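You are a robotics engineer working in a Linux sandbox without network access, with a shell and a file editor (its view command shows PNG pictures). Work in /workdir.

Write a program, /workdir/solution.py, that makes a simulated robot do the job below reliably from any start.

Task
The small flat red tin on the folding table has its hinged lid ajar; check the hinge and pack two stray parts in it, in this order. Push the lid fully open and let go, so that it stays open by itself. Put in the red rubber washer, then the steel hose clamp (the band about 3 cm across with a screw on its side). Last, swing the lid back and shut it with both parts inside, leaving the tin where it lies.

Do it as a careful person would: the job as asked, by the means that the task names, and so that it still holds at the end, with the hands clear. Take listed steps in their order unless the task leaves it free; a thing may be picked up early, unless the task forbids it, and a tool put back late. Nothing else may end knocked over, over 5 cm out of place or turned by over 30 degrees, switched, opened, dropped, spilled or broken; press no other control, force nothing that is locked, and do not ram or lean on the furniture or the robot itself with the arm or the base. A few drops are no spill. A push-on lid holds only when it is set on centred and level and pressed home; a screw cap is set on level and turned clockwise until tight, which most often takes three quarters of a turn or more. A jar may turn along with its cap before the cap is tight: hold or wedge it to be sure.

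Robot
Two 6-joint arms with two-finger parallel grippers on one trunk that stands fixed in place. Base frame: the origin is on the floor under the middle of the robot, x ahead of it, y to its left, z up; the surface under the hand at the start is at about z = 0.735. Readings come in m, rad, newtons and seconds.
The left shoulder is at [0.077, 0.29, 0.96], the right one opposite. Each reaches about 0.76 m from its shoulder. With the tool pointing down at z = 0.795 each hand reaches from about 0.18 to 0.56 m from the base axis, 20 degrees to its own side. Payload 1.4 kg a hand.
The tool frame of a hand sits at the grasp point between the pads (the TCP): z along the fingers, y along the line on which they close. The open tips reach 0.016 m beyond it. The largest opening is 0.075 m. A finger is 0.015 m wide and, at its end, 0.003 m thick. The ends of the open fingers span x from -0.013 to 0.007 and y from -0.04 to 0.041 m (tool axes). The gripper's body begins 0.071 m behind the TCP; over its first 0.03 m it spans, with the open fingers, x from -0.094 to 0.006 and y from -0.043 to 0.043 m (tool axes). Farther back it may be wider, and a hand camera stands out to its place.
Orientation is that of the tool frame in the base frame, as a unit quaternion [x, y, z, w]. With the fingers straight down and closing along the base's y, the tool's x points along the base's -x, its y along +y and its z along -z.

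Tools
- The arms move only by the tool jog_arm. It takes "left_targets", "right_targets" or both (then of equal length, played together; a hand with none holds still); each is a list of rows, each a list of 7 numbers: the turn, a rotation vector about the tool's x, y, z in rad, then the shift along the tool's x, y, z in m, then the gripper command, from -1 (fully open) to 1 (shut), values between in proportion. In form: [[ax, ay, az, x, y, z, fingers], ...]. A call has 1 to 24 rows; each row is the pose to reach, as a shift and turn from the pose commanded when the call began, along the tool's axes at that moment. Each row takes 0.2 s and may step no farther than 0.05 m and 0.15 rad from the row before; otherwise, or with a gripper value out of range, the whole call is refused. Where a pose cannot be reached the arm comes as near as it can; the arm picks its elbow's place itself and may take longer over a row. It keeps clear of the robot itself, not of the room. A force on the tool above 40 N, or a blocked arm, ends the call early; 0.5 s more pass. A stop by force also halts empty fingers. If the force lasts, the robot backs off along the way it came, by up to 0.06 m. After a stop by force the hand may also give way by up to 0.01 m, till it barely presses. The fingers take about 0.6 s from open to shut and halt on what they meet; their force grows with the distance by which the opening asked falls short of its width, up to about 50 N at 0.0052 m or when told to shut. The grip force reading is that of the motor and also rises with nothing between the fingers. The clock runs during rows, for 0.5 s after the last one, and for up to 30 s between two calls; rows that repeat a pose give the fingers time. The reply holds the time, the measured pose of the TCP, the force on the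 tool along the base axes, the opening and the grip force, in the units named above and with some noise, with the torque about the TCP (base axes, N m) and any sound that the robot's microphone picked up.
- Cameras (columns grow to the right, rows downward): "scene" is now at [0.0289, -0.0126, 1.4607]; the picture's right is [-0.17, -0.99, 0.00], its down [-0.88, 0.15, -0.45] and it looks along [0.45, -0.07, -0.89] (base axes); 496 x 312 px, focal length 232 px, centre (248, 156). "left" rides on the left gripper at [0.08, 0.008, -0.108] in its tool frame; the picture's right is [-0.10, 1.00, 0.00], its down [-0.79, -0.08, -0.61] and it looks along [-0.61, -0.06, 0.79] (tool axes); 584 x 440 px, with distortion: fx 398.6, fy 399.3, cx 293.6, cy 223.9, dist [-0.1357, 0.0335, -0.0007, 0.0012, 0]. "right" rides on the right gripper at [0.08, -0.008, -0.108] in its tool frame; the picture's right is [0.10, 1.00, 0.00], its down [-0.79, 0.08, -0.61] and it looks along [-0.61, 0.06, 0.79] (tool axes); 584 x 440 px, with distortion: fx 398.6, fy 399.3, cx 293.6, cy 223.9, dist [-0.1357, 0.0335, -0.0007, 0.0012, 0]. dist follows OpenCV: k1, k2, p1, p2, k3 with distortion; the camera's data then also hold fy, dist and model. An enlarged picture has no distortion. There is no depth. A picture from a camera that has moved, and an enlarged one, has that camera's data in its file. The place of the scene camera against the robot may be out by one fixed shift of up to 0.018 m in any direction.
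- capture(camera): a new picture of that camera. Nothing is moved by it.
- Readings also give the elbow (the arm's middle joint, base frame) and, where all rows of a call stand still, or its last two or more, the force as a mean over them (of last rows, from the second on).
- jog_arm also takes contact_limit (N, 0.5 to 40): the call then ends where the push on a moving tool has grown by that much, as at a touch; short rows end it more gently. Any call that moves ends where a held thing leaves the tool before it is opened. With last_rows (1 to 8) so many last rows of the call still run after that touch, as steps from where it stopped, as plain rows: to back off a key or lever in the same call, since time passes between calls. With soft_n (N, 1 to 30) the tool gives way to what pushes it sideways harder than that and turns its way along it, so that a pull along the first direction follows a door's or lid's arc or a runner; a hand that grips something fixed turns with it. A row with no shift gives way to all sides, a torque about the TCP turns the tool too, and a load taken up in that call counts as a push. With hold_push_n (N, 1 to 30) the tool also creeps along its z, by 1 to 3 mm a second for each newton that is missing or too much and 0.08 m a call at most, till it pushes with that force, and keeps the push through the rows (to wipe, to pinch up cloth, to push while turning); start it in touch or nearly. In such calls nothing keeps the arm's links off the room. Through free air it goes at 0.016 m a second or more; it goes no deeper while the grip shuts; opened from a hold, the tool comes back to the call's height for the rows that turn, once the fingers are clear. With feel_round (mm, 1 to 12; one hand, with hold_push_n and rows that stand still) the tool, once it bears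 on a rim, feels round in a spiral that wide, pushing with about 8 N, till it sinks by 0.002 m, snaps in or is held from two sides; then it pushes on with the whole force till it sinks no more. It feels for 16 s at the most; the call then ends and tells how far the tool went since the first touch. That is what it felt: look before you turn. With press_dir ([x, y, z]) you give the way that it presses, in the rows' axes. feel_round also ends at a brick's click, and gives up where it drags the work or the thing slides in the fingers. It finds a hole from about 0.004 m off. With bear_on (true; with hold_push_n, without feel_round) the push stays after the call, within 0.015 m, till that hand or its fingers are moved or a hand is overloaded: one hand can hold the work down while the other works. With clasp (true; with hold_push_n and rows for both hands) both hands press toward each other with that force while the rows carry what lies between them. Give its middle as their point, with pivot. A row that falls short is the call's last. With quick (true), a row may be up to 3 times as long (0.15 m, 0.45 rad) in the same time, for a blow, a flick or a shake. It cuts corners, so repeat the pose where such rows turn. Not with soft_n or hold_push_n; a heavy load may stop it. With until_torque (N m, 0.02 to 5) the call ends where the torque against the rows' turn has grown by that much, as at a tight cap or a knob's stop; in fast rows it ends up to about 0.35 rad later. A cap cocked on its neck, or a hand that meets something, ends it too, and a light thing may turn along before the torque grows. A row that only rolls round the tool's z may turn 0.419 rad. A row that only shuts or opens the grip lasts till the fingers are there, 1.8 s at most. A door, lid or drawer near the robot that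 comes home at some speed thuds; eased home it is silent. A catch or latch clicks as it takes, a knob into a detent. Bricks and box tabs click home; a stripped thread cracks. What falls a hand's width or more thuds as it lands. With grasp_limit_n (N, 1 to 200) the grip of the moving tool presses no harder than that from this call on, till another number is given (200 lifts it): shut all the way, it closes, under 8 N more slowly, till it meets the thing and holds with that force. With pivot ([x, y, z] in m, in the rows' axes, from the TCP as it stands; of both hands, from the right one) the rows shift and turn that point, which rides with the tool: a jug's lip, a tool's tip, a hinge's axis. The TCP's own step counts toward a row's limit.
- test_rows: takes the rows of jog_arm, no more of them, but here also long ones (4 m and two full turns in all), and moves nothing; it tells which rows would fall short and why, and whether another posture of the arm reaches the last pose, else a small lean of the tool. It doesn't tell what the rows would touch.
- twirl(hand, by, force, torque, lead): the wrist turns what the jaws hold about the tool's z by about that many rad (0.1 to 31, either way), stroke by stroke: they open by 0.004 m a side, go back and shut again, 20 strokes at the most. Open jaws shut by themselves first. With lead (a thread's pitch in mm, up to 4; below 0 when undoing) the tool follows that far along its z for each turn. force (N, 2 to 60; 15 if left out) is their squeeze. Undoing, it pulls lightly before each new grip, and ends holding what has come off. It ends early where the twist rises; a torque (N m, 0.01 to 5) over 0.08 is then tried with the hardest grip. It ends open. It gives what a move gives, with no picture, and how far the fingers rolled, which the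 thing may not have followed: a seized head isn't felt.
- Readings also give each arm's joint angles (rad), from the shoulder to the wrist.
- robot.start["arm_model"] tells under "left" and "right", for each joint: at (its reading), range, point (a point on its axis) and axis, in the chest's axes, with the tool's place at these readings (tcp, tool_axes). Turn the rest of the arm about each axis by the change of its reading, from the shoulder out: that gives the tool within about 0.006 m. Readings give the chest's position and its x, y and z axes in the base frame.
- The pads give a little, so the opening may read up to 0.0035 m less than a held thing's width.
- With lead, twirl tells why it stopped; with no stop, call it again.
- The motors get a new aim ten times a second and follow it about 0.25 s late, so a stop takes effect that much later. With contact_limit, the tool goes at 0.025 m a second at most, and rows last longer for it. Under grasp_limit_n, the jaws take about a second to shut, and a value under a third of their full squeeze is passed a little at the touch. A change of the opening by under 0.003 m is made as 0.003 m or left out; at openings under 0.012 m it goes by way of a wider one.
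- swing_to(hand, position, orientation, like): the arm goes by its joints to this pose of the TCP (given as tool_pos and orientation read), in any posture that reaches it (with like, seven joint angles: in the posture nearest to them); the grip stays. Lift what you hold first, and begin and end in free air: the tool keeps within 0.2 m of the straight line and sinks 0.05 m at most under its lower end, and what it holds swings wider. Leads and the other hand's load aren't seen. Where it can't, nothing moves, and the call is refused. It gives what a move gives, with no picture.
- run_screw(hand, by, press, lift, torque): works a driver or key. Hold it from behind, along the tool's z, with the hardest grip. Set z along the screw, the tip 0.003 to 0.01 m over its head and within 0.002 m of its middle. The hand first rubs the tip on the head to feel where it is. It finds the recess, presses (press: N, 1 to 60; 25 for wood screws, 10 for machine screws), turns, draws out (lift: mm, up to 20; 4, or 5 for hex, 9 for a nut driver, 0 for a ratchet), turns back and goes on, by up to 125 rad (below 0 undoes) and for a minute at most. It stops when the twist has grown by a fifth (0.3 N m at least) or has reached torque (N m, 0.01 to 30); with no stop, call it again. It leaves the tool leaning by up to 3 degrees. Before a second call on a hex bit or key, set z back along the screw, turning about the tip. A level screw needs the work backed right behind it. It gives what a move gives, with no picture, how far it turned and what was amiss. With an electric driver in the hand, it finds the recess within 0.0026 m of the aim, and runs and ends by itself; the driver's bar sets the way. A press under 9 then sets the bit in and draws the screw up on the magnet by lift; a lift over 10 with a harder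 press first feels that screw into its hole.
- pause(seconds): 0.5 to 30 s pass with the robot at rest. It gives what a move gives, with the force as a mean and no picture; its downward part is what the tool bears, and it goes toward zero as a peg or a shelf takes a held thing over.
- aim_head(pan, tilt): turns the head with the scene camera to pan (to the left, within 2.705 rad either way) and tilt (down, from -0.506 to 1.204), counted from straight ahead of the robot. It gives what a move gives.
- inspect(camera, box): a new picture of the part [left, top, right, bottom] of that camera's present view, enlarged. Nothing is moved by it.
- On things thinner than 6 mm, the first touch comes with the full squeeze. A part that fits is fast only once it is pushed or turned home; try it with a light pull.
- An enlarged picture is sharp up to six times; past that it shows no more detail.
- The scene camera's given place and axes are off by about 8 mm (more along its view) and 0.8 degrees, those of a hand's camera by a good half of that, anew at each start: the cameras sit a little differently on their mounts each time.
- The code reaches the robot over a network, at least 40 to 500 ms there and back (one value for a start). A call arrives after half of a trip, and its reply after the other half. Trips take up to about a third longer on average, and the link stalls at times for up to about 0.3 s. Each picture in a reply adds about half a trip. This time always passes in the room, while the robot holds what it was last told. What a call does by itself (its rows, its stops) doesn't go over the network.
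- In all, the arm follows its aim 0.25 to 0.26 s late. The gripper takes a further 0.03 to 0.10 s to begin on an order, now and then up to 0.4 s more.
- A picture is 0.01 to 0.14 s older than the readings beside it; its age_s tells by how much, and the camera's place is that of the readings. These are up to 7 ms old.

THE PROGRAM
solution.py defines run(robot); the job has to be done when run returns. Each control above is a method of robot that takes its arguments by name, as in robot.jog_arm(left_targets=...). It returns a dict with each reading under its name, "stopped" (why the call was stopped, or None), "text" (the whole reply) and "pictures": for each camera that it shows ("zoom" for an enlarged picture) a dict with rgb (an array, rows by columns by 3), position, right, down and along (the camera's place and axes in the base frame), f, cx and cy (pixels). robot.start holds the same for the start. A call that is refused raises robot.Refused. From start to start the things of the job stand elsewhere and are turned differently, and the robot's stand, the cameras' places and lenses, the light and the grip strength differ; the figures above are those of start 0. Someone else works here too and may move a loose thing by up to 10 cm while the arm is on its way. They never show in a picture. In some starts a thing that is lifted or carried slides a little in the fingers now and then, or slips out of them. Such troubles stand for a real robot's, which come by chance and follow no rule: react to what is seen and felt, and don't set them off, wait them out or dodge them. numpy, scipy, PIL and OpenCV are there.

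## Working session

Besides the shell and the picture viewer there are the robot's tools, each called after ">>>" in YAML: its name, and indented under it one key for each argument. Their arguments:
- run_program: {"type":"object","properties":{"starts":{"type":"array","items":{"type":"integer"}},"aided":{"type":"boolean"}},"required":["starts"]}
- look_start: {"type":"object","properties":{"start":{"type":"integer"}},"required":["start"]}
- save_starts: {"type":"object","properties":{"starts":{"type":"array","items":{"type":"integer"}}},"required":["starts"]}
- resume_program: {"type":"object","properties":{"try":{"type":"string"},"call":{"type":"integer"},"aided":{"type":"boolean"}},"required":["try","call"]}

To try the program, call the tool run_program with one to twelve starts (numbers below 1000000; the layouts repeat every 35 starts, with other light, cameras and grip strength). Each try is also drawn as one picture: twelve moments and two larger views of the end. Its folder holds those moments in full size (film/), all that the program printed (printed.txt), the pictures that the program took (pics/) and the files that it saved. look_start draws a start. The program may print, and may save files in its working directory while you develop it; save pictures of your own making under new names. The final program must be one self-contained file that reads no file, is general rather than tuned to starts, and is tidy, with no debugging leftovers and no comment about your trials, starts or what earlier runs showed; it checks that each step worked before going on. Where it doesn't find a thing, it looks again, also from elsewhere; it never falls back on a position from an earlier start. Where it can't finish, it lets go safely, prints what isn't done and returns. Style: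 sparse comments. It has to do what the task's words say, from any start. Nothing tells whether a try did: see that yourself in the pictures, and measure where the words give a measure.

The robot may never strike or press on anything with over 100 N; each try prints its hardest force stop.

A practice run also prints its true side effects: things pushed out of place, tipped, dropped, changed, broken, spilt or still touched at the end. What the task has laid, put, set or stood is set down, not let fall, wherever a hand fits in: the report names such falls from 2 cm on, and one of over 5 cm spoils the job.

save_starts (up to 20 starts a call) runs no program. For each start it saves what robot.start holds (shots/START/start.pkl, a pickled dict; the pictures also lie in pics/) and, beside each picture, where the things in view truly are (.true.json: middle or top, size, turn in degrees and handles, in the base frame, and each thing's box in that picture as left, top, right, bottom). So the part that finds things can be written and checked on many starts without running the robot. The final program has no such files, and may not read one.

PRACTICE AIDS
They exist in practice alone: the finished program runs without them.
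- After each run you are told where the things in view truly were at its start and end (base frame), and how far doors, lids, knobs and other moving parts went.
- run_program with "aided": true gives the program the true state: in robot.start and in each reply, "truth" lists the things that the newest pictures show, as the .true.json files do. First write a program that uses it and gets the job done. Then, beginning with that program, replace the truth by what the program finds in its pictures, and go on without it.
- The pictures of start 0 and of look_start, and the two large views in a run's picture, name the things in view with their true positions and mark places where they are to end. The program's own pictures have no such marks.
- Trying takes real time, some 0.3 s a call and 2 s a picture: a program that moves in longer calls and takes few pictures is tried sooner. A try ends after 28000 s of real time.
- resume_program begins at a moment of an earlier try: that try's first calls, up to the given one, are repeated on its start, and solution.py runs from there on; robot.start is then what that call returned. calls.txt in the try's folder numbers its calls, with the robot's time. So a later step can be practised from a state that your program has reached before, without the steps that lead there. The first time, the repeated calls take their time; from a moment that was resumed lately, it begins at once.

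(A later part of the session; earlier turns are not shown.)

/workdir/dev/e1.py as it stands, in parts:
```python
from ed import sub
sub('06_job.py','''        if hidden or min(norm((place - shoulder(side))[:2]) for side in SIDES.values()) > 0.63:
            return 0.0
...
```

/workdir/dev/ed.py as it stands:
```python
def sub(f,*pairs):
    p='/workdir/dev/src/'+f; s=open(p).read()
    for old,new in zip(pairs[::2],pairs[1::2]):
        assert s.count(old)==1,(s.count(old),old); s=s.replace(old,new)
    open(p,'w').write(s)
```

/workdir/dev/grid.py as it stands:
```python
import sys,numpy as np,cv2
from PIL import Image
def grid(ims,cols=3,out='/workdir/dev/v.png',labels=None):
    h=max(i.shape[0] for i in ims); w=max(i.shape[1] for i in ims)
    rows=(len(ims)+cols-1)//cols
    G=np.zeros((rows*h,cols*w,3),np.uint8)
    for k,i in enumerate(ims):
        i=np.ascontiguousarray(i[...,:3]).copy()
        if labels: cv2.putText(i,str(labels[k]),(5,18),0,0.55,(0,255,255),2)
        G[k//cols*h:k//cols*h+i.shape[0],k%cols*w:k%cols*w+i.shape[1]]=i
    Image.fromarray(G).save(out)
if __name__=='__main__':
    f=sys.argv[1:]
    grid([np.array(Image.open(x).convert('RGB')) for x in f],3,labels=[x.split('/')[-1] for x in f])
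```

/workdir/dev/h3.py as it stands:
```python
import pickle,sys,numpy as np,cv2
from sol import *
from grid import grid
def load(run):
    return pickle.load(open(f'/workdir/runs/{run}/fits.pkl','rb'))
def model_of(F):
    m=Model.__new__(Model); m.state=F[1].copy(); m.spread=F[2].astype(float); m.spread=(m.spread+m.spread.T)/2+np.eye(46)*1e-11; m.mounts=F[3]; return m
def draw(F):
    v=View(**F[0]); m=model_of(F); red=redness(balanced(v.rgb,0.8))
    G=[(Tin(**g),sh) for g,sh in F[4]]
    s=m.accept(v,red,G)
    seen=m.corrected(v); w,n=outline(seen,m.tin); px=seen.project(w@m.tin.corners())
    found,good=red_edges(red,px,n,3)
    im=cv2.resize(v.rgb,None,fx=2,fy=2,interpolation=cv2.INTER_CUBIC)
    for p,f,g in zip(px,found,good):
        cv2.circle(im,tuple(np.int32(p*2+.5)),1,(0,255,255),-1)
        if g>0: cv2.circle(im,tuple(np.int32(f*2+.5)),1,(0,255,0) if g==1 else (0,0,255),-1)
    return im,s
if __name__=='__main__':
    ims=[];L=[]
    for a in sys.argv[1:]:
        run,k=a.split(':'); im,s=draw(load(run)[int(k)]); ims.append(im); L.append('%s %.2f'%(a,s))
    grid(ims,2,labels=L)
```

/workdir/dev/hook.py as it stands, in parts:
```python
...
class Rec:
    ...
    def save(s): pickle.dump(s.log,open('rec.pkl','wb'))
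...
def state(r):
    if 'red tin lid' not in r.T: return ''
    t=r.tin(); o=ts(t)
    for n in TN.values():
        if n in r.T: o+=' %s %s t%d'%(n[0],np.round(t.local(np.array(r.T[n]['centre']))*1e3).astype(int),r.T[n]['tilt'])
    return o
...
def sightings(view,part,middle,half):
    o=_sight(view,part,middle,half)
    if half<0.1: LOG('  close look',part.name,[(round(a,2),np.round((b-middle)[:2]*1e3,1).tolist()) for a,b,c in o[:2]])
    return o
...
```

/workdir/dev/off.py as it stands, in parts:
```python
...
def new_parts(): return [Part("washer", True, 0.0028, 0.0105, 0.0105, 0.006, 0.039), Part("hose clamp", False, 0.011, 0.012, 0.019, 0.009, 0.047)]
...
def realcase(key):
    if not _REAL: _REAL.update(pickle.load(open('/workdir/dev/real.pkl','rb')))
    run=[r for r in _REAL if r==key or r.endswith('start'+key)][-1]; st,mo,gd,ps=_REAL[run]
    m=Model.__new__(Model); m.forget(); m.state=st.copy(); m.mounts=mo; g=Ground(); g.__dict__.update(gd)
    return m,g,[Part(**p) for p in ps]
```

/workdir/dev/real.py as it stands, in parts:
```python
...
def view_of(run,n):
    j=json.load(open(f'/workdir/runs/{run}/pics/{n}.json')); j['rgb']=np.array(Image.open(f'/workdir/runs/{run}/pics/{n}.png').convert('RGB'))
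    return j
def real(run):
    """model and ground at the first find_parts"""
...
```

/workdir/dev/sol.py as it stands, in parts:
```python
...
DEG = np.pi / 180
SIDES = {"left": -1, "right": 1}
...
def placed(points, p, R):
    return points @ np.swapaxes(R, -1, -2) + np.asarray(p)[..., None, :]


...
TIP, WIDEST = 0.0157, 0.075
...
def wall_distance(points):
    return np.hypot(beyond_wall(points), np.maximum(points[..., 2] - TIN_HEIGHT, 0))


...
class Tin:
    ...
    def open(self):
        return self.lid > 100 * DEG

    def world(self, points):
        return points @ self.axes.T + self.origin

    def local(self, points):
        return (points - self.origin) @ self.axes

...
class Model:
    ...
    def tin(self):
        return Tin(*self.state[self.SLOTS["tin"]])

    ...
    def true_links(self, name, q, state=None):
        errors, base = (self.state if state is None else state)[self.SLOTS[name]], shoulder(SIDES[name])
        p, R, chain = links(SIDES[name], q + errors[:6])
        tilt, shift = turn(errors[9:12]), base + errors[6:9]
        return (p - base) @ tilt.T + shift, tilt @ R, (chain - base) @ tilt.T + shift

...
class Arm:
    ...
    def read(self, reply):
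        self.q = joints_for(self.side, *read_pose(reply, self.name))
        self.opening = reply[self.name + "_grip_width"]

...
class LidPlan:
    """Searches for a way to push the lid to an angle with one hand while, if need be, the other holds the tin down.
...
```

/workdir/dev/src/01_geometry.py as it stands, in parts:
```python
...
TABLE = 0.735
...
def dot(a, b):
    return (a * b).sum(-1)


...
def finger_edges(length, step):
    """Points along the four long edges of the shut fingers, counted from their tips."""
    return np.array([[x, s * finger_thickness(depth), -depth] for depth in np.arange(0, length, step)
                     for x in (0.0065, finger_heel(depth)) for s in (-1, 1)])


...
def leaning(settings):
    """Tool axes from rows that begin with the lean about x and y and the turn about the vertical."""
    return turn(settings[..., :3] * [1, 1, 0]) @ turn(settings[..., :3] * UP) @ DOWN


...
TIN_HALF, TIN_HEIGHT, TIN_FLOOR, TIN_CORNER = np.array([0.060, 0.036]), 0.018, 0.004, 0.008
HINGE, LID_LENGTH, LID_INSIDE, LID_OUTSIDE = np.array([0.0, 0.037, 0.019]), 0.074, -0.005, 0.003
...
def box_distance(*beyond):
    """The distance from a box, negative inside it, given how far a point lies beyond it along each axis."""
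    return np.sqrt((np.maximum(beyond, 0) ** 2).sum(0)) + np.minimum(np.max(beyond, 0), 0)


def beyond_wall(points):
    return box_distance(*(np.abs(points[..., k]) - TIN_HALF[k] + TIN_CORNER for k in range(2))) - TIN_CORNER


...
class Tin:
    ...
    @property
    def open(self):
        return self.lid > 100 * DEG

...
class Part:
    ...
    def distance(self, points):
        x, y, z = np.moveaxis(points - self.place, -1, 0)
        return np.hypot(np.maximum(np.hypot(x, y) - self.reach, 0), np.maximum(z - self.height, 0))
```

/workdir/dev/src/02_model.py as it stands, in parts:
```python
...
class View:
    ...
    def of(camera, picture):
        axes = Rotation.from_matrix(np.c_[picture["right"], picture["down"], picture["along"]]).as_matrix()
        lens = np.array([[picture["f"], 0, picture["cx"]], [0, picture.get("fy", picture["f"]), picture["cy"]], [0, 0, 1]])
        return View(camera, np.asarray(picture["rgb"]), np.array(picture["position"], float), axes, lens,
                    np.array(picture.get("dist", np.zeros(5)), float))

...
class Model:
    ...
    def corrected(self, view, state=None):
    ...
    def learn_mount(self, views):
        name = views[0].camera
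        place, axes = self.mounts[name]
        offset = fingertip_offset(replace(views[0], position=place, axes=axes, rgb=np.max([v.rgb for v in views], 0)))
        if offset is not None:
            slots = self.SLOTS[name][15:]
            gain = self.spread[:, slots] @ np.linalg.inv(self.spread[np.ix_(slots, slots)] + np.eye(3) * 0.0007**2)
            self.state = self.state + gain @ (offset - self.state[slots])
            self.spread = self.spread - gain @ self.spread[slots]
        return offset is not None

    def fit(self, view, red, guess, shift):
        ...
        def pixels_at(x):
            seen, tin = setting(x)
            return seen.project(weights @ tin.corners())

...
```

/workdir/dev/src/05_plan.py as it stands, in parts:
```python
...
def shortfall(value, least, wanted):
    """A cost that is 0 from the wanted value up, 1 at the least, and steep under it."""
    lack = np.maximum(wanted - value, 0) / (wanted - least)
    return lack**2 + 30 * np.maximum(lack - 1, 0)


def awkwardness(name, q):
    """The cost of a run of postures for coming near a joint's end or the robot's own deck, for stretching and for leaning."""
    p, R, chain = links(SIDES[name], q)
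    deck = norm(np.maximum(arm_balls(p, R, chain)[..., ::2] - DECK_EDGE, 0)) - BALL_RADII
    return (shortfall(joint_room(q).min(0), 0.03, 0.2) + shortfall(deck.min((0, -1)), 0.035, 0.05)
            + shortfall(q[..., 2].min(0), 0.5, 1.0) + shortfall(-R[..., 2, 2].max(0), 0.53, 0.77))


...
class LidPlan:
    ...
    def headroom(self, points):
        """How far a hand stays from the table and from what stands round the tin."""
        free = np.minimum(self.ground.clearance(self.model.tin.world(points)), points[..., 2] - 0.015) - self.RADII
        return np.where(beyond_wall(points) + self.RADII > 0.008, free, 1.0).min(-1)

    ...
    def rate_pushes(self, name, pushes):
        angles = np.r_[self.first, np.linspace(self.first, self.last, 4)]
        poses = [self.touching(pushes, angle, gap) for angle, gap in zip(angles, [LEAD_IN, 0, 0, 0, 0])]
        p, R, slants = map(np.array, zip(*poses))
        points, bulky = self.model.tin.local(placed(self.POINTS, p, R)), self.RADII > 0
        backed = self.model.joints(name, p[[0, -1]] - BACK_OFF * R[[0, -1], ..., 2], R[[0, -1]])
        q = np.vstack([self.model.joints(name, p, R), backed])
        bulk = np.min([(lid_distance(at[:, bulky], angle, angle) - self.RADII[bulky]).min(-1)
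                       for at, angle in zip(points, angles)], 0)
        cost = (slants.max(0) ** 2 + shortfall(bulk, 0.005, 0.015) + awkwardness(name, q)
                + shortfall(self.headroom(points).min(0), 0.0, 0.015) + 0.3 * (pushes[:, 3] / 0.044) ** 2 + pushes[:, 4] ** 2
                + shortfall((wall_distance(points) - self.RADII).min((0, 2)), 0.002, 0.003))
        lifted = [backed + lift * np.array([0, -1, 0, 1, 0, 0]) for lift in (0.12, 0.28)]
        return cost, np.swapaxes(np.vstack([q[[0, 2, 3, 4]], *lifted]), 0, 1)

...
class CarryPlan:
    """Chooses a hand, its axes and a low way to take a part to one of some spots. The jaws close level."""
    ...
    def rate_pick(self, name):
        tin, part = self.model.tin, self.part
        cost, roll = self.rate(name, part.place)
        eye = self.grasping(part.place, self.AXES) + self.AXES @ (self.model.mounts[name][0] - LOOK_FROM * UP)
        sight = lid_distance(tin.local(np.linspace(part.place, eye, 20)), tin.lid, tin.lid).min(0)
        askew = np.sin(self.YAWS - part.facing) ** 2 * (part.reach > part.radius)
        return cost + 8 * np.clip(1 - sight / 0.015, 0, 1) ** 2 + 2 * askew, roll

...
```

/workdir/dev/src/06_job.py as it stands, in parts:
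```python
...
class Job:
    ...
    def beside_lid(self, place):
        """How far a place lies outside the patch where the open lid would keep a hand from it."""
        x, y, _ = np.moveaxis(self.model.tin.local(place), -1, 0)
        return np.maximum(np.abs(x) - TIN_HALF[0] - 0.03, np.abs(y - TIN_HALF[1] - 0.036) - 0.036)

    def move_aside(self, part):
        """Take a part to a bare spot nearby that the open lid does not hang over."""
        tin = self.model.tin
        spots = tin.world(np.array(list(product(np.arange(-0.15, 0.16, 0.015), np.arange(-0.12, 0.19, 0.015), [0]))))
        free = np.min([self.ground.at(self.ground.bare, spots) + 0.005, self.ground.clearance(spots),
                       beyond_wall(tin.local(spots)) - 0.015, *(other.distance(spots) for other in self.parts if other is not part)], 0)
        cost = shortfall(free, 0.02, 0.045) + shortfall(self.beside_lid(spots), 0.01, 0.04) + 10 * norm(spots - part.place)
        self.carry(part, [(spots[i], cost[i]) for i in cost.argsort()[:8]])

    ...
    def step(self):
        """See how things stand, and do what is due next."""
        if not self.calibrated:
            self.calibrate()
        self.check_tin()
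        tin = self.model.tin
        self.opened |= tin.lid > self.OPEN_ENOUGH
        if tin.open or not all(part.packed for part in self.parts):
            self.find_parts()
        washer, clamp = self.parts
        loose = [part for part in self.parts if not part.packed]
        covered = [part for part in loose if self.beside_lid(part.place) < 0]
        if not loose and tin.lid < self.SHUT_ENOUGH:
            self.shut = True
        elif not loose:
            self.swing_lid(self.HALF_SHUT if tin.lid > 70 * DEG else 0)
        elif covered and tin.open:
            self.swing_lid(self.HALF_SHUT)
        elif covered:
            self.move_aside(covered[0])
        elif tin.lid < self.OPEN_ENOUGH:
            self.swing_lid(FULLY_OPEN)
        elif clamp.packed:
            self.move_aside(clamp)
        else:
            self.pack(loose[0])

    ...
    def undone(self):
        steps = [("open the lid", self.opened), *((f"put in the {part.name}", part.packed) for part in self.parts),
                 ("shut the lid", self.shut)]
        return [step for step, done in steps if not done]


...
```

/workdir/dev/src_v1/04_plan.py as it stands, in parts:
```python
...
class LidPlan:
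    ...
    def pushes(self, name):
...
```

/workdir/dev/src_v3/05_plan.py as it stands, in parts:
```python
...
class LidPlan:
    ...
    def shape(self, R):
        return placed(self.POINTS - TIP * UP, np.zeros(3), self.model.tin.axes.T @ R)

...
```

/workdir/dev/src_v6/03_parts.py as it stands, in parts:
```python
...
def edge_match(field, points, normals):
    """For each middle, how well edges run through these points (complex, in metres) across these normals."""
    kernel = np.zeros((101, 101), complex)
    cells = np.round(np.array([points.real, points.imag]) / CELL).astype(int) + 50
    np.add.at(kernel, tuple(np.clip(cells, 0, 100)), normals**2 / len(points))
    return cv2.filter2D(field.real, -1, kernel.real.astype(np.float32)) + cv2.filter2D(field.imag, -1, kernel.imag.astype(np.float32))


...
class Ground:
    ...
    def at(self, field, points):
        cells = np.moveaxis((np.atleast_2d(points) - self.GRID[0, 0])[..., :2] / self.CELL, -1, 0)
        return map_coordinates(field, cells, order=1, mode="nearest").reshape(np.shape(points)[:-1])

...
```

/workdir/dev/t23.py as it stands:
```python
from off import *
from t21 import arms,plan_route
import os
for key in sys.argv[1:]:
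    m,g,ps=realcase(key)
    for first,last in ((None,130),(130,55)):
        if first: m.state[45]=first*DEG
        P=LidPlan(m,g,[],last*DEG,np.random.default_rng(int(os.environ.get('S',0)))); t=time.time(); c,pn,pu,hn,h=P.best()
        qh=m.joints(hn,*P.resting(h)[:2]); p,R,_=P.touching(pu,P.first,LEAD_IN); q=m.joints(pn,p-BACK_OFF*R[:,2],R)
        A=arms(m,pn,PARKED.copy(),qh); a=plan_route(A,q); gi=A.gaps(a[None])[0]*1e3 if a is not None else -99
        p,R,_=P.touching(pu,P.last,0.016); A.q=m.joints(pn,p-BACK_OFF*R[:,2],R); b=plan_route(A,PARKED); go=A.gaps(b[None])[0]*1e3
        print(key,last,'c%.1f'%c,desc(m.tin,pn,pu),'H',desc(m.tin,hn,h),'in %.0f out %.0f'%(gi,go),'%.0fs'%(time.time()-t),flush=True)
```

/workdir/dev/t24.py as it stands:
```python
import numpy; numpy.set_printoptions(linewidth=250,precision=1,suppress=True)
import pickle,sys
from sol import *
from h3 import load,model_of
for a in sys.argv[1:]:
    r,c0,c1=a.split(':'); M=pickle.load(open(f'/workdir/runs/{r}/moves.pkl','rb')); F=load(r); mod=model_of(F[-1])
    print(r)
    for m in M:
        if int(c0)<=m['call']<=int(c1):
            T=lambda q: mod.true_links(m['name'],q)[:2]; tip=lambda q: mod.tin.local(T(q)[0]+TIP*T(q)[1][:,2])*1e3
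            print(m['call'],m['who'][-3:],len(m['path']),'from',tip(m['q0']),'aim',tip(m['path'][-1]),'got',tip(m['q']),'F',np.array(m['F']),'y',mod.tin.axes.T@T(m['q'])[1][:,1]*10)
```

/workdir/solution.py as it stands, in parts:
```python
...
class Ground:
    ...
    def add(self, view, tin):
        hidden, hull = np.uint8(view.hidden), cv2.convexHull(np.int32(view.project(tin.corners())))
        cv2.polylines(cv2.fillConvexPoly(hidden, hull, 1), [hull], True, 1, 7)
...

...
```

```bash
cd /workdir/dev; sed -i 's/F=load(r); mod=model_of(F\[-1\])/F=load(r); mod=model_of(F[int(__import__("os").environ.get("K",-1))])/' t24.py; grep -n -e '^   fit' ../runs/033_start171/log.txt | sed -n 14,22p; K=18 python t24.py 033_start171:36:53; ls ../runs/033_start171/pics | grep png | sed -n 20,32p | tr '\n' ' '
```

```text
15:   fit scene [1.0, 1.0] (0.4156 0.0230 yaw 137.5 lid 45.0)
17:   fit scene [1.0, 1.0] (0.4159 0.0230 yaw 137.5 lid 45.0)
23:   fit left [0.99] (0.4165 0.0236 yaw 137.4 lid 44.7)
26:   fit right [1.0] (0.4171 0.0234 yaw 137.5 lid 45.1)
32:   fit scene [0.99, 0.65] (0.4078 0.0222 yaw 127.1 lid 129.1)
34:   fit scene [1.0, 1.0] (0.4054 0.0218 yaw 127.1 lid 129.1)
41:   fit left [0.0, 0.0] (0.4054 0.0218 yaw 127.1 lid 129.1)
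42:   fit scene [0.96, 0.96] (0.4051 0.0218 yaw 127.1 lid 129.0)
45:   fit left [1.0, 1.0] (0.4031 0.0216 yaw 126.9 lid 129.3)
033_start171
38 ['hold_tin', 'line_up', 'travel'] 17 from [ 315.9 -102.7  273.5] aim [ 55.8 -36.   77. ] got [ 57.2 -38.9  75.9] F [-0.8 -0.1  3.2] y [ 7.9  0.8 -6.1]
40 ['hold_tin', 'go_in', 'glide'] 5 from [ 57.2 -38.9  75.9] aim [ 19.4 -40.3  29.8] got [ 18.5 -41.3  30.9] F [-4.1  2.6  3.1] y [ 7.8  0.7 -6.2]
41 ['settle', 'settle', 'glide'] 1 from [ 18.5 -41.3  30.9] aim [ 19.4 -40.3  29.8] got [ 18.8 -40.2  30.3] F [-2.5  2.2  2.6] y [ 7.9  0.6 -6.1]
42 ['swing_lid', 'hold_tin', 'glide'] 2 from [ 18.8 -40.2  30.3] aim [ 19.4 -40.3  24.8] got [ 18.9 -39.6  24.8] F [2.9 0.7 2. ] y [ 7.9  0.7 -6.1]
43 ['hold_tin', 'g', 'press'] 11 from [ 18.9 -39.6  24.8] aim [ 41.2 -33.4  -2.2] got [ 21.4 -40.8  18.6] F [ 0.7 -0.1  6.6] y [ 7.9  0.7 -6.1]
45 ['push_lid', 'line_up', 'travel'] 21 from [-214.6  313.4  277. ] aim [-53.7 -39.7  79.5] got [-50.4 -41.9  83.8] F [-1.3 -0.4  2.5] y [ 9.4 -1.3  3.2]
47 ['push_lid', 'go_in', 'glide'] 6 from [-50.4 -41.9  83.8] aim [-36.4 -52.6  24. ] got [-36.8 -59.3  28.9] F [-6.5 -4.1  2.7] y [ 9.3 -1.3  3.3]
48 ['settle', 'settle', 'glide'] 1 from [-36.8 -59.3  28.9] aim [-36.4 -52.6  24. ] got [-35.7 -56.   22.2] F [5.1 1.4 2.3] y [ 9.3 -1.3  3.3]
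49 ['settle', 'settle', 'glide'] 1 from [-35.7 -56.   22.2] aim [-36.4 -52.6  24. ] got [-36.4 -51.8  22.9] F [-3.6 -1.8 -0.2] y [ 9.3 -1.4  3.3]
50 ['step', 'swing_lid', 'push_lid'] 8 from [-36.4 -51.8  22.9] aim [-40.  -33.3  56.9] got [-38.2 -27.3  48.8] F [ 8.2  6.2 -0.5] y [ 9.3 -1.5  3.3]
51 ['step', 'swing_lid', 'push_lid'] 6 from [-38.2 -27.3  48.8] aim [-44.4  -9.1  75.5] got [-42.2  -2.   67.3] F [ 6.3  3.7 -0.9] y [ 9.3 -1.6  3.3]
53 ['step', 'swing_lid', 'push_lid'] 30 from [-42.2  -2.   67.3] aim [-56.3  55.8  67.1] got [-54.2  64.   61.3] F [ 4.   2.4 -1.6] y [ 9.3 -1.5  3.2]
040_zoom.png 041_zoom.png 042_zoom.png 043_zoom.png 044_zoom.png 048_left.png 058_right.png 076_zoom.png 077_zoom.png 078_zoom.png 079_zoom.png 080_zoom.png 081_zoom.png 
```

```bash
cd /workdir/dev; k=$(head -26 ../runs/033_start171/log.txt | grep -c '^   fit'); echo $k; K=$k python t24.py 033_start171:43:51; python - <<E
from h3 import *
from PIL import Image
F=load('033_start171'); 
a=Image.open('/workdir/runs/033_start171/pics/058_right.png').convert('RGB'); b=Image.open('/workdir/runs/033_start171/pics/048_left.png').convert('RGB')
im=Image.new('RGB',(1168,440)); im.paste(a,(0,0)); im.paste(b,(584,0)); im.save('v.png')
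m=model_of(F[$k]); print(np.round(m.state[18:24]/DEG,1), np.round(m.state[:6]/DEG,1))
E
```

```text
17
033_start171
43 ['hold_tin', 'g', 'press'] 11 from [ 17.7 -35.   24.8] aim [ 40.8 -33.   -2.3] got [ 19.9 -36.6  18.5] F [ 0.7 -0.1  6.6] y [ 7.9 -0.8 -6.1]
45 ['push_lid', 'line_up', 'travel'] 21 from [-148.7  353.7  277.1] aim [-54.3 -22.7  79.6] got [-51.4 -25.3  83.9] F [-1.3 -0.4  2.5] y [ 9.  -3.   3.2]
47 ['push_lid', 'go_in', 'glide'] 6 from [-51.4 -25.3  83.9] aim [-39.6 -38.5  24.1] got [-41.2 -44.9  29. ] F [-6.5 -4.1  2.7] y [ 9.  -2.9  3.3]
48 ['settle', 'settle', 'glide'] 1 from [-41.2 -44.9  29. ] aim [-39.6 -38.5  24.1] got [-39.6 -41.9  22.3] F [5.1 1.4 2.3] y [ 9.  -2.9  3.3]
49 ['settle', 'settle', 'glide'] 1 from [-39.6 -41.9  22.3] aim [-39.6 -38.5  24.1] got [-39.5 -37.7  23. ] F [-3.6 -1.8 -0.2] y [ 8.9 -3.1  3.3]
50 ['step', 'swing_lid', 'push_lid'] 8 from [-39.5 -37.7  23. ] aim [-39.6 -18.8  57.1] got [-36.9 -13.3  48.9] F [ 8.2  6.2 -0.5] y [ 8.9 -3.1  3.3]
51 ['step', 'swing_lid', 'push_lid'] 6 from [-36.9 -13.3  48.9] aim [-39.6   5.9  75.6] got [-36.2  12.4  67.4] F [ 6.3  3.7 -0.9] y [ 8.9 -3.2  3.3]
[-0.1  0.   0.1  4.2  0.5  1.3] [-0.1  0.   0.5  0.3 -1.2 -0.7]
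```

View /workdir/dev/v.png

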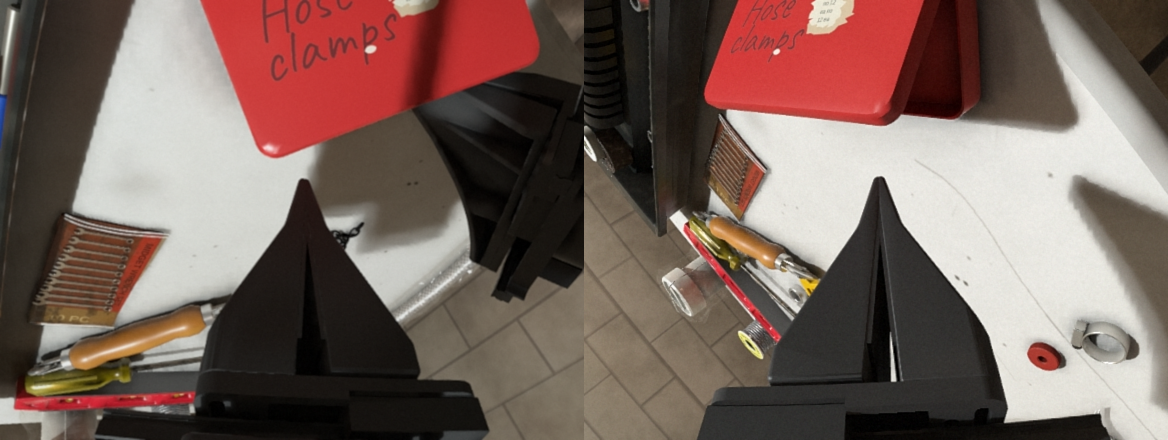

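```bash
cd /workdir/dev; cat > t26.py <<'E'
import numpy; numpy.set_printoptions(linewidth=250,precision=1,suppress=True)
import pickle,sys,glob
from sol import *
from h3 import load,model_of
for r in sorted(glob.glob('/workdir/runs/03[123]_*')):
    r=r.split('/')[-1]; M=pickle.load(open(f'/workdir/runs/{r}/moves.pkl','rb')); L=open(f'/workdir/runs/{r}/log.txt').read().split('\n')
    i=[k for k,l in enumerate(L) if l.startswith('lidplan')][0]; j=[k for k,l in enumerate(L) if k>i and l.startswith('check')][0]
    k=sum(l.startswith('   fit') for l in L[:j])-1; mod=model_of(load(r)[k])
    m=[m for m in M if m['who'][-3:]==['push_lid','go_in','glide']][0]
    p,R,_=mod.true_links(m['name'],m['path'][-1]); pts=mod.tin.local(placed(LidPlan.POINTS,p,R))
    print(r[4:],L[i][8:60],'wall %.0f'%((wall_distance(pts)-LidPlan.RADII).min()*1e3),mod.tin.local(p+TIP*R[:,2])*1e3,[l[14:32] for l in L[i:j] if 'tin moved' in l])
E
python t26.py
```

```text
start140 44->130 c3.8 P r [-6 39] lean19@-118 x@ 132 H l [-53 wall 14 [ -5.9 -28.5  33.5] []
start141 44->130 c3.0 P r [15  0] lean22@ -70 x@ 132 H l [-39 wall 14 [ 15.3 -28.3  33.4] []
start142 44->130 c3.4 P r [-6 78] lean28@ -61 x@-176 H l [-58 wall 21 [ -6.  -24.   38.2] []
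start143 44->130 c6.7 P r [12 66] lean31@ -54 x@-177 H l [-58 wall 20 [ 11.7 -23.9  38.3] []
start144 45->130 c2.1 P r [ -5 386] lean18@  -9 x@  91 H l [- wall 17 [ -5.  -26.3  36.1] []
start145 45->130 c3.1 P r [-11  81] lean29@ -60 x@-177 H l [- wall 21 [-11.2 -23.6  38.6] []
start146 45->130 c3.5 P r [ -5 132] lean35@ -62 x@-161 H l [- wall 19 [ -5.3 -25.8  37. ] []
start147 45->130 c2.2 P r [ -5 302] lean29@ -25 x@  24 H l [- wall 19 [ -5.  -25.7  36.6] []
start148 44->130 c2.5 P r [-11   0] lean37@ -71 x@-175 H l [- wall 23 [-10.9 -22.   40.3] []
start149 44->130 c2.4 P r [-1  0] lean19@ -75 x@ 146 H l [-47 wall 14 [ -1.1 -28.6  33.4] []Traceback (most recent call last):
  File "/workdir/dev/t26.py", line 9, in <module>
    m=[m for m in M if m['who'][-3:]==['push_lid','go_in','glide']][0]
      ~~~~~~~~~~~~~~~~~~~~~~~~~~~~~~~~~~~~~~~~~~~~~~~~~~~~~~~~~~~~~^^^
IndexError: list index out of range
```

```bash
cd /workdir/dev; sed -i "s/glob.glob('\/workdir\/runs\/03\[123\]_\*')/glob.glob('\/workdir\/runs\/03[23]_*')/" t26.py; python t26.py | cut -c1-150 | sed 's/ H .* wall/ wall/'
```

```text
start140 44->130 c4.0 P r [-11  15] lean39@ -86 x@ -88 wall 9 [-11.1 -30.9  31.1] []
start148 44->130 c3.5 P r [-3  0] lean36@ -70 x@-175 wall 23 [ -2.7 -22.5  39.7] []
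start150 45->130 c2.2 P r [ -5 151] lean28@ -20 x@  52 wall 13 [ -4.8 -29.9  32.2] []
start152 45->130 c3.5 P r [8 0] lean30@ -58 x@-178 wall 20 [  7.8 -24.1  38.4] []
start153 44->130 c2.4 P r [-2  0] lean20@ -46 x@ 112 wall 14 [ -1.9 -29.4  32.8] []
start154 45->130 c2.0 P r [ 6 54] lean40@   8 x@ 104 wall 8 [  5.8 -34.6  27.7] []
start155 45->130 c4.1 P r [6 0] lean35@ -65 x@-175 wall 23 [  6.2 -22.4  40. ] []
start156 44->130 c2.4 P r [-10  34] lean15@ -74 x@ 124 wall 13 [-10.5 -29.6  32.3] []
start157 45->130 c2.4 P r [-8  0] lean18@ -85 x@ 132 wall 14 [ -7.6 -29.2  33. ] []
start158 44->130 c1.9 P r [-2 24] lean45@ -40 x@  17 wall 20 [ -2.2 -23.3  38.6] []
start159 44->130 c2.3 P l [2 0] lean39@-116 x@  73 wall 20 [  2.4 -23.2  38.9] []
start160 44->130 c2.6 P l [-17   0] lean30@-117 x@  44 wall 16 [-16.5 -26.2  35.9] []
start161 44->130 c2.3 P l [4 1] lean40@-130 x@  75 wall 19 [  3.8 -23.8  38.3] []
start162 45->130 c2.3 P l [6 3] lean30@-107 x@  48 wall 18 [  5.5 -25.2  37.1] []
start163 45->130 c2.2 P r [-1  0] lean39@ -23 x@ 101 wall 14 [ -1.  -28.1  34.3] []
start164 44->130 c6.6 P r [21  0] lean37@ -57 x@-171 wall 21 [ 21.1 -23.2  39.1] []
start165 45->130 c2.3 P l [11 23] lean36@-109 x@  79 wall 21 [ 10.8 -22.8  39.5] []
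start166 45->130 c7.3 P r [15 12] lean34@ -58 x@-175 wall 22 [ 15.4 -23.   39.6] []
start167 44->130 c2.1 P l [ 3 11] lean42@ 171 x@  80 wall 6 [  2.6 -35.8  25.9] []
start168 44->130 c2.4 P r [ 5 95] lean37@ -41 x@   8 wall 20 [  5.2 -23.7  38.4] [' [2.  0.  1.1] cal']
start169 44->130 c2.5 P r [10 25] lean19@ -74 x@ 147 wall 14 [ 10.2 -28.6  33.1] []
start170 44->130 c2.2 P r [15  7] lean44@-136 x@ 167 wall 21 [ 14.8 -22.6  39.6] []
start171 45->130 c3.0 P r [-40   2] lean21@ 134 x@  68 wall 5 [-39.6 -38.5  24.1] [' [-4.  -1.  -3.6] ', ' [-2.   0.  -1.2] ', ' [-5.   0.  -5.
start172 44->130 c2.0 P r [40 14] lean39@   4 x@ 129 wall 14 [ 40.3 -28.2  33.8] []
```

```bash
cd /workdir/dev; python - <<'E'
from ed import sub
sub('05_plan.py','''+ shortfall((wall_distance(points) - self.RADII).min((0, 2)), 0.002, 0.003))''','''+ 3 * shortfall((wall_distance(points) - self.RADII).min((0, 2)), 0.002, 0.014))''')
E
python build.py; cat > t27.py <<'E'
from off import *
for key in sys.argv[1:]:
    m,g,ps=realcase(key); m.state[45]=130*DEG; print(key,m.tin)
    for y in (0.105,0.09,0.075,0.06):
        row=[]
        for x in (-0.085,-0.065,-0.04,0,0.04,0.065,0.085):
            o=[]
            for p in ps:
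                p.place=m.tin.world(np.array([x,y,0])); P=CarryPlan(m,g,p,[]); o.append(min(P.rate_pick(n)[0].min() for n in SIDES))
            row.append('%4.1f/%4.1f'%tuple(np.minimum(o,99)))
        print(' ',y,'  '.join(row),flush=True)
E
export OMP_NUM_THREADS=1; (python t27.py 36 19 > o1.txt &  python t27.py 55 18 > o2.txt; wait); cat o1.txt o2.txt
```

```text
36 Tin(x=np.float64(0.35572331151466485), y=np.float64(0.05758351064747555), yaw=np.float64(0.11680034283816008), lid=np.float64(2.2689280275926285))
  0.105  0.1/ 2.1   0.1/ 1.7   0.4/ 2.3   0.4/ 2.3   0.4/ 1.9   0.2/ 1.8   0.3/ 0.4
  0.09  4.7/ 7.4   1.0/ 3.0   1.0/ 3.0   1.0/ 3.0   1.0/ 3.0   1.0/ 3.1   0.6/ 0.7
  0.075  9.8/ 7.5  10.1/10.8  12.1/12.6   7.9/ 9.3   7.6/ 8.2   4.1/ 7.2   5.7/ 3.5
  0.06 10.3/10.7  10.8/12.0  12.5/13.8  14.9/15.5  13.6/14.5  10.9/11.5   2.2/ 5.5
19 Tin(x=np.float64(0.38919703624406105), y=np.float64(-0.021403407657547505), yaw=np.float64(3.0259817530178243), lid=np.float64(2.2689280275926285))
  0.105 10.9/10.6  10.8/10.7  10.1/12.0  12.2/10.8   5.3/ 3.8   0.2/ 0.4   0.6/ 0.8
  0.09 10.0/11.2  10.5/10.5  10.2/11.1  13.4/11.7  13.7/14.2   4.9/ 5.1   0.9/ 2.5
  0.075 11.3/10.7  11.2/13.4  15.6/16.3  11.2/11.5  10.5/11.1   9.0/ 9.5   0.5/ 1.7
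  0.06  7.1/10.8  13.1/15.5  16.0/11.3  12.4/13.2  10.1/10.9  10.3/10.3   1.1/ 1.8
55 Tin(x=np.float64(0.37181226411326657), y=np.float64(-0.0460529344198407), yaw=np.float64(3.079586319817316), lid=np.float64(2.2689280275926285))
  0.105 10.0/11.5  10.5/10.8  11.3/13.9  11.7/12.9  10.4/11.2  10.4/11.1  10.0/10.0
  0.09 10.1/10.6  11.1/12.3  15.0/11.5  10.4/12.6  11.3/12.4  10.2/10.9   2.2/ 8.5
  0.075 10.5/11.9  12.5/10.5  11.5/12.6  11.2/12.0  11.2/12.1  11.4/10.1   5.3/ 7.9
  0.06 10.7/13.1  11.5/12.5  11.9/12.4  13.5/15.1  16.1/12.5  11.4/12.6   4.0/ 8.1
18 Tin(x=np.float64(0.4946999899765446), y=np.float64(-0.01799886667420058), yaw=np.float64(5.097938300760801), lid=np.float64(2.2689280275926285))
  0.105 11.4/13.7  12.3/14.7  13.1/15.4  13.1/14.9  22.0/21.9  16.2/19.4  11.7/13.2
  0.09  9.2/15.6  11.0/12.5  12.7/13.4  18.5/18.2  18.8/13.7  18.5/20.4  10.1/27.1
  0.075  1.0/ 2.6   6.3/11.0  15.4/16.8  21.4/19.9  12.7/14.6  17.9/19.8  24.7/25.6
  0.06  0.1/ 2.1  10.2/10.4  18.5/19.4  21.5/23.5  20.1/19.2  17.1/19.3  14.4/17.0
```

```bash
cd /workdir/dev; python - <<'E'
from ed import sub
sub('06_job.py','''    def move_aside(self, part):
''','''    def covered(self, part):
        """Whether the lid keeps the hands from a part, or may do so once it is open."""
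        if self.beside_lid(part.place) > 0:
            return False
        plan = CarryPlan(self.model, self.ground, part, [])
        return not self.model.tin.open or min(plan.rate_pick(name)[0].min() for name in SIDES) > 4 - self.failures / 2

    def move_aside(self, part):
''','''        covered = [part for part in loose if self.beside_lid(part.place) < 0]
''','''        covered = [part for part in loose if self.covered(part)]
''')
E
python build.py final; cd /workdir; python - <<'E'
import ast,re,collections
src=open('solution.py').read(); t=ast.parse(src)
defs=set()
for n in ast.walk(t):
    if isinstance(n,(ast.FunctionDef,ast.ClassDef)): defs.add(n.name)
    if isinstance(n,ast.Name) and isinstance(n.ctx,ast.Store): defs.add(n.id)
    if isinstance(n,ast.Attribute) and isinstance(n.ctx,ast.Store): defs.add(n.attr)
    if isinstance(n,ast.alias): defs.add(n.asname or n.name)
used=collections.Counter(n.id for n in ast.walk(t) if isinstance(n,ast.Name) and isinstance(n.ctx,ast.Load))+collections.Counter(n.attr for n in ast.walk(t) if isinstance(n,ast.Attribute) and isinstance(n.ctx,ast.Load))
print('unused',sorted(d for d in defs if not used[d]))
L=src.split('\n'); print(len(L),max(map(len,L)),sum(len(l)>125 for l in L)); print([l.strip() for l in L if '#' in l])
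print(re.findall(r'open\(|pickle|truth|print\(',src))
E
```

```text
unused ['_', '__init__', 'washer']
1442 136 15
['# ---------------------------------------------------------------- arm and hand geometry', '# x, y, depth behind the fingertips, radius', '# The robot keeps a wider berth round its wrist motors.', '# ---------------------------------------------------------------- the tin', '# Its frame: origin under its middle, x along the hinge, y toward the hinge.', '# ---------------------------------------------------------------- pictures and calibration', '# An arm: joint offsets, shift and turn of its shoulder, turn and shift of its camera.', '# ---------------------------------------------------------------- finding the parts', '# Shadows on the table are warm in tone and never quite black.', "# A box's rim stands nearer to the camera than its picture falls on the table.", '# ---------------------------------------------------------------- moving the arms', '# ---------------------------------------------------------------- planning', '# ---------------------------------------------------------------- the job', '# ------------------------------------------------------------ looking', '# The one place left to look is under the open lid.', '# ------------------------------------------------------------ the lid', '# ------------------------------------------------------------ the parts', '# ------------------------------------------------------------ the order of work']
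['open(', 'print(', 'print(']
```

```bash
cd /workdir/dev; sed -i 's/tin\.open\b/tin.opened_wide/g' src/*.py; python - <<'E'
from ed import sub
sub('01_geometry.py','def open(self):','def opened_wide(self):')
sub('02_model.py','''        return offset is not None
''','')
sub('06_job.py','''        washer, clamp = self.parts
''','''        clamp = self.parts[1]
''')
E
awk 'length>124 {print FILENAME": "FNR": "$0}' src/*.py
```

```text
src/01_geometry.py: 149:     """Points on and between the fingers and on their rails, then balls for the motor and the camera, and all their radii."""
src/01_geometry.py: 206:     return box_distance(np.abs(x) - TIN_HALF[0] - 0.001, np.maximum(r - LID_LENGTH, -r), np.maximum(n - LID_OUTSIDE, LID_INSIDE - n))
src/02_model.py: 58:     return chroma, np.clip(np.min([10 * share - 0.5, np.maximum(10 * share - 2.4, chroma / 10 - 0.9), 3.3 - 10 * brown], 0), 0, 1)
src/02_model.py: 185:         """The least gap between each posture of one arm and each run of the other: truly, or as read, which the robot goes by."""
src/02_model.py: 237:             slopes[:, free] = np.array([dot(pixels_at(x + step) - pixels, normals) for step in np.eye(52)[free] * 1e-5]).T / 1e-5
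src/02_model.py: 250:         """Take the best fit, if it is good enough, and give the share that it matched. A shut tin looks alike both ways round."""
src/03_parts.py: 30:     return cv2.filter2D(field.real, -1, kernel.real.astype(np.float32)) + cv2.filter2D(field.imag, -1, kernel.imag.astype(np.float32))
src/03_parts.py: 43:     score = edge_match(field, np.concatenate([at + r * arc for at, r, arc in arcs]), np.concatenate([arc for *_, arc in arcs]))
src/03_parts.py: 125:         return np.min([box_distance(self.at(field, points), points[..., 2] - TABLE - height) for height, field in self.levels], 0)
src/04_arm.py: 105:         """The posture, as straight above this one as the other arm allows, that has the whole hand that high over the table."""
src/05_plan.py: 10:     """The cost of a run of postures for coming near a joint's end or the robot's own deck, for stretching and for leaning."""
src/05_plan.py: 40:     RESTING = np.vstack([finger_edges(0.03, 0.001), list(product(np.linspace(-0.0042, 0.0065, 11), [-0.0028, 0, 0.0028], [0]))])
src/05_plan.py: 63:         """The tool's pose when the fingers are lowered onto the tin, and how slanted that contact is if they miss a little."""
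src/05_plan.py: 99:                 + shortfall(self.headroom(points).min(0), 0.0, 0.015) + 0.3 * (pushes[:, 3] / 0.044) ** 2 + pushes[:, 4] ** 2
src/05_plan.py: 205:                 cost = extra + (pick + jitter)[:, :, None] + put[:, None] + 0.3 * (roll[:, :, None] - last_roll[:, None]) ** 2
src/06_job.py: 146:         """A sighting's score, by how near it is to the part's last place and to the robot; 0 in clutter or under the lid."""
src/06_job.py: 167:             if all(merit > self.PLAIN or part.packed and not tin.opened_wide for part, (merit, *_) in zip(self.parts, best)):
src/06_job.py: 242:         """Set the open fingers down round a part. The height at which they land corrects its place along the line of sight."""
src/06_job.py: 310:         return not self.model.tin.opened_wide or min(plan.rate_pick(name)[0].min() for name in SIDES) > 4 - self.failures / 2
src/06_job.py: 317:                        beyond_wall(tin.local(spots)) - 0.015, *(other.distance(spots) for other in self.parts if other is not part)], 0)
src/06_job.py: 375:     print("Not done: " + ", ".join(job.undone()) if job.undone() else "Done: both parts are in the tin and its lid is shut.")
```

```bash
cd /workdir/dev; python - <<'E'
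from ed import sub
sub('01_geometry.py','''"""Points on and between the fingers and on their rails, then balls for the motor and the camera, and all their radii."""''','''"""Points on and between the fingers and on their rails, then balls for motor and camera; and all their radii."""''',
'''    return box_distance(np.abs(x) - TIN_HALF[0] - 0.001, np.maximum(r - LID_LENGTH, -r), np.maximum(n - LID_OUTSIDE, LID_INSIDE - n))''',
'''    return box_distance(np.abs(x) - TIN_HALF[0] - 0.001, np.maximum(r - LID_LENGTH, -r),
                        np.maximum(n - LID_OUTSIDE, LID_INSIDE - n))''')
sub('02_model.py','''    return chroma, np.clip(np.min([10 * share - 0.5, np.maximum(10 * share - 2.4, chroma / 10 - 0.9), 3.3 - 10 * brown], 0), 0, 1)''',
'''    tests = [10 * share - 0.5, np.maximum(10 * share - 2.4, chroma / 10 - 0.9), 3.3 - 10 * brown]
    return chroma, np.clip(np.min(tests, 0), 0, 1)''',
'''"""The least gap between each posture of one arm and each run of the other: truly, or as read, which the robot goes by."""''',
'''"""The least gap between each posture of one arm and each run of the other: truly, or as the robot reckons it."""''',
'''            slopes[:, free] = np.array([dot(pixels_at(x + step) - pixels, normals) for step in np.eye(52)[free] * 1e-5]).T / 1e-5''',
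'''            slopes[:, free] = dot(np.array([pixels_at(x + 1e-5 * step) for step in np.eye(52)[free]]) - pixels, normals).T / 1e-5''',
'''"""Take the best fit, if it is good enough, and give the share that it matched. A shut tin looks alike both ways round."""''',
'''"""Take the best fit, if good enough, and give the share that it matched. A shut tin looks alike both ways round."""''')
sub('02_model.py','''            slopes[:, free] = dot(np.array([pixels_at(x + 1e-5 * step) for step in np.eye(52)[free]]) - pixels, normals).T / 1e-5''',
'''            nudged = np.array([pixels_at(x + 1e-5 * step) for step in np.eye(52)[free]])
            slopes[:, free] = dot(nudged - pixels, normals).T / 1e-5''')
sub('03_parts.py','''    return cv2.filter2D(field.real, -1, kernel.real.astype(np.float32)) + cv2.filter2D(field.imag, -1, kernel.imag.astype(np.float32))''',
'''    return sum(cv2.filter2D(side(field), -1, np.float32(side(kernel))) for side in (np.real, np.imag))''',
'''    score = edge_match(field, np.concatenate([at + r * arc for at, r, arc in arcs]), np.concatenate([arc for *_, arc in arcs]))''',
'''    score = edge_match(field, np.hstack([at + r * arc for at, r, arc in arcs]), np.hstack([arc for *_, arc in arcs]))''',
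'''        return np.min([box_distance(self.at(field, points), points[..., 2] - TABLE - height) for height, field in self.levels], 0)''',
'''        above = points[..., 2] - TABLE
        return np.min([box_distance(self.at(field, points), above - height) for height, field in self.levels], 0)''')
sub('04_arm.py','''"""The posture, as straight above this one as the other arm allows, that has the whole hand that high over the table."""''',
'''"""The posture, as straight above this one as the other arm allows, with the whole hand that high up."""''')
sub('05_plan.py','''"""The cost of a run of postures for coming near a joint's end or the robot's own deck, for stretching and for leaning."""''',
'''"""The cost of a run of postures for nearing a joint's end or the robot's deck, for stretching and for leaning."""''',
'''    RESTING = np.vstack([finger_edges(0.03, 0.001), list(product(np.linspace(-0.0042, 0.0065, 11), [-0.0028, 0, 0.0028], [0]))])''',
'''    RESTING = np.vstack([finger_edges(0.03, 0.001),
                         list(product(np.linspace(-0.0042, 0.0065, 11), [-0.0028, 0, 0.0028], [0]))])''',
'''"""The tool's pose when the fingers are lowered onto the tin, and how slanted that contact is if they miss a little."""''',
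'''"""The tool's pose with the fingers lowered onto the tin, and how slanted that contact is if they miss a little."""''',
'''        cost = (slants.max(0) ** 2 + shortfall(bulk, 0.005, 0.015) + awkwardness(name, q)
                + shortfall(self.headroom(points).min(0), 0.0, 0.015) + 0.3 * (pushes[:, 3] / 0.044) ** 2 + pushes[:, 4] ** 2
''','''        cost = (slants.max(0) ** 2 + 0.3 * (pushes[:, 3] / 0.044) ** 2 + pushes[:, 4] ** 2 + awkwardness(name, q)
                + shortfall(bulk, 0.005, 0.015) + shortfall(self.headroom(points).min(0), 0.0, 0.015)
''',
'''                cost = extra + (pick + jitter)[:, :, None] + put[:, None] + 0.3 * (roll[:, :, None] - last_roll[:, None]) ** 2
''','''                rolled = roll[:, :, None] - last_roll[:, None]
                cost = extra + (pick + jitter)[:, :, None] + put[:, None] + 0.3 * rolled**2
''')
sub('06_job.py','''"""A sighting's score, by how near it is to the part's last place and to the robot; 0 in clutter or under the lid."""''',
'''"""A sighting's score, by its nearness to the part's last place and to the robot; 0 in clutter or under the lid."""''',
'''            if all(merit > self.PLAIN or part.packed and not tin.opened_wide for part, (merit, *_) in zip(self.parts, best)):
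''','''            if all(merit > self.PLAIN or (part.packed and not tin.opened_wide)
                   for part, (merit, *_) in zip(self.parts, best)):
''',
'''"""Set the open fingers down round a part. The height at which they land corrects its place along the line of sight."""''',
'''"""Set the open fingers down round a part. Their landing height corrects its place along the line of sight."""''',
'''        return not self.model.tin.opened_wide or min(plan.rate_pick(name)[0].min() for name in SIDES) > 4 - self.failures / 2
''','''        cost = min(plan.rate_pick(name)[0].min() for name in SIDES)
        return not self.model.tin.opened_wide or cost > 4 - self.failures / 2
''',
'''                       beyond_wall(tin.local(spots)) - 0.015, *(other.distance(spots) for other in self.parts if other is not part)], 0)
''','''                       beyond_wall(tin.local(spots)) - 0.015,
                       *(other.distance(spots) for other in self.parts if other is not part)], 0)
''',
'''    print("Not done: " + ", ".join(job.undone()) if job.undone() else "Done: both parts are in the tin and its lid is shut.")''',
'''    undone = job.undone()
    print("Not done: " + ", ".join(undone) if undone else "Done: both parts are in the tin and its lid is shut.")''')
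E
python build.py hook.py; cp -r src src_v7; python - <<'E'
from h3 import *
from off import *
F=load('033_start171'); 
for k in (3,14,17):
    print(draw(F[k])[1])
from real import view_of
m=model_of(F[15]); v=View.of('scene',view_of('033_start171','041_zoom')); v.hidden=np.zeros(v.rgb.shape[:2],bool); v=m.corrected(v)
for p in new_parts(): print([(round(float(a),2),b) for a,b,c in sightings(v,p,np.array([.45,.2,TABLE]),0.1)[:2]])
E
export OMP_NUM_THREADS=1; (python t23.py 26 36 > o1.txt &  python t23.py 35 55 > o2.txt; wait); cat o1.txt o2.txt
```

```text
0.9655172413793104
1.0
0.9929078014184397
[(0.17, array([0.468, 0.234, 0.735]))]
[(0.58, array([0.424, 0.232, 0.735])), (0.58, array([0.424, 0.232, 0.735]))]
26 130 c7.1 r [20 20] lean36@ -59 x@-174 H l [-59 -16] lean36@ 154 x@  94 in 71 out 63 66s
26 55 c2.2 l [-21   0] lean40@  56 x@-108 H r [-58 -20] lean26@-144 x@ -53 in 102 out 59 23s
36 130 c2.9 r [22  0] lean23@ -70 x@ 132 H l [-22 -37] lean34@ 178 x@  86 in 53 out 66 24s
36 55 c0.1 l [-2 13] lean35@  89 x@-112 H r [ 11 -13] lean37@ -80 x@-174 in 150 out 95 22s
35 130 c4.9 r [9 0] lean47@ -86 x@-178 H l [-56 -34] lean55@ 164 x@  74 in 70 out 54 70s
35 55 c1.2 l [-27  72] lean35@  79 x@ -95 H r [-45 -32] lean41@-158 x@ -67 in 109 out 76 24s
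55 130 c2.6 l [-8  3] lean31@-120 x@  44 H r [ 44 -36] lean37@  -2 x@  88 in 47 out 69 24s
55 55 c1.1 r [19  0] lean44@  74 x@  -6 H l [-16 -12] lean42@-110 x@ -12 in 143 out 95 24s
```

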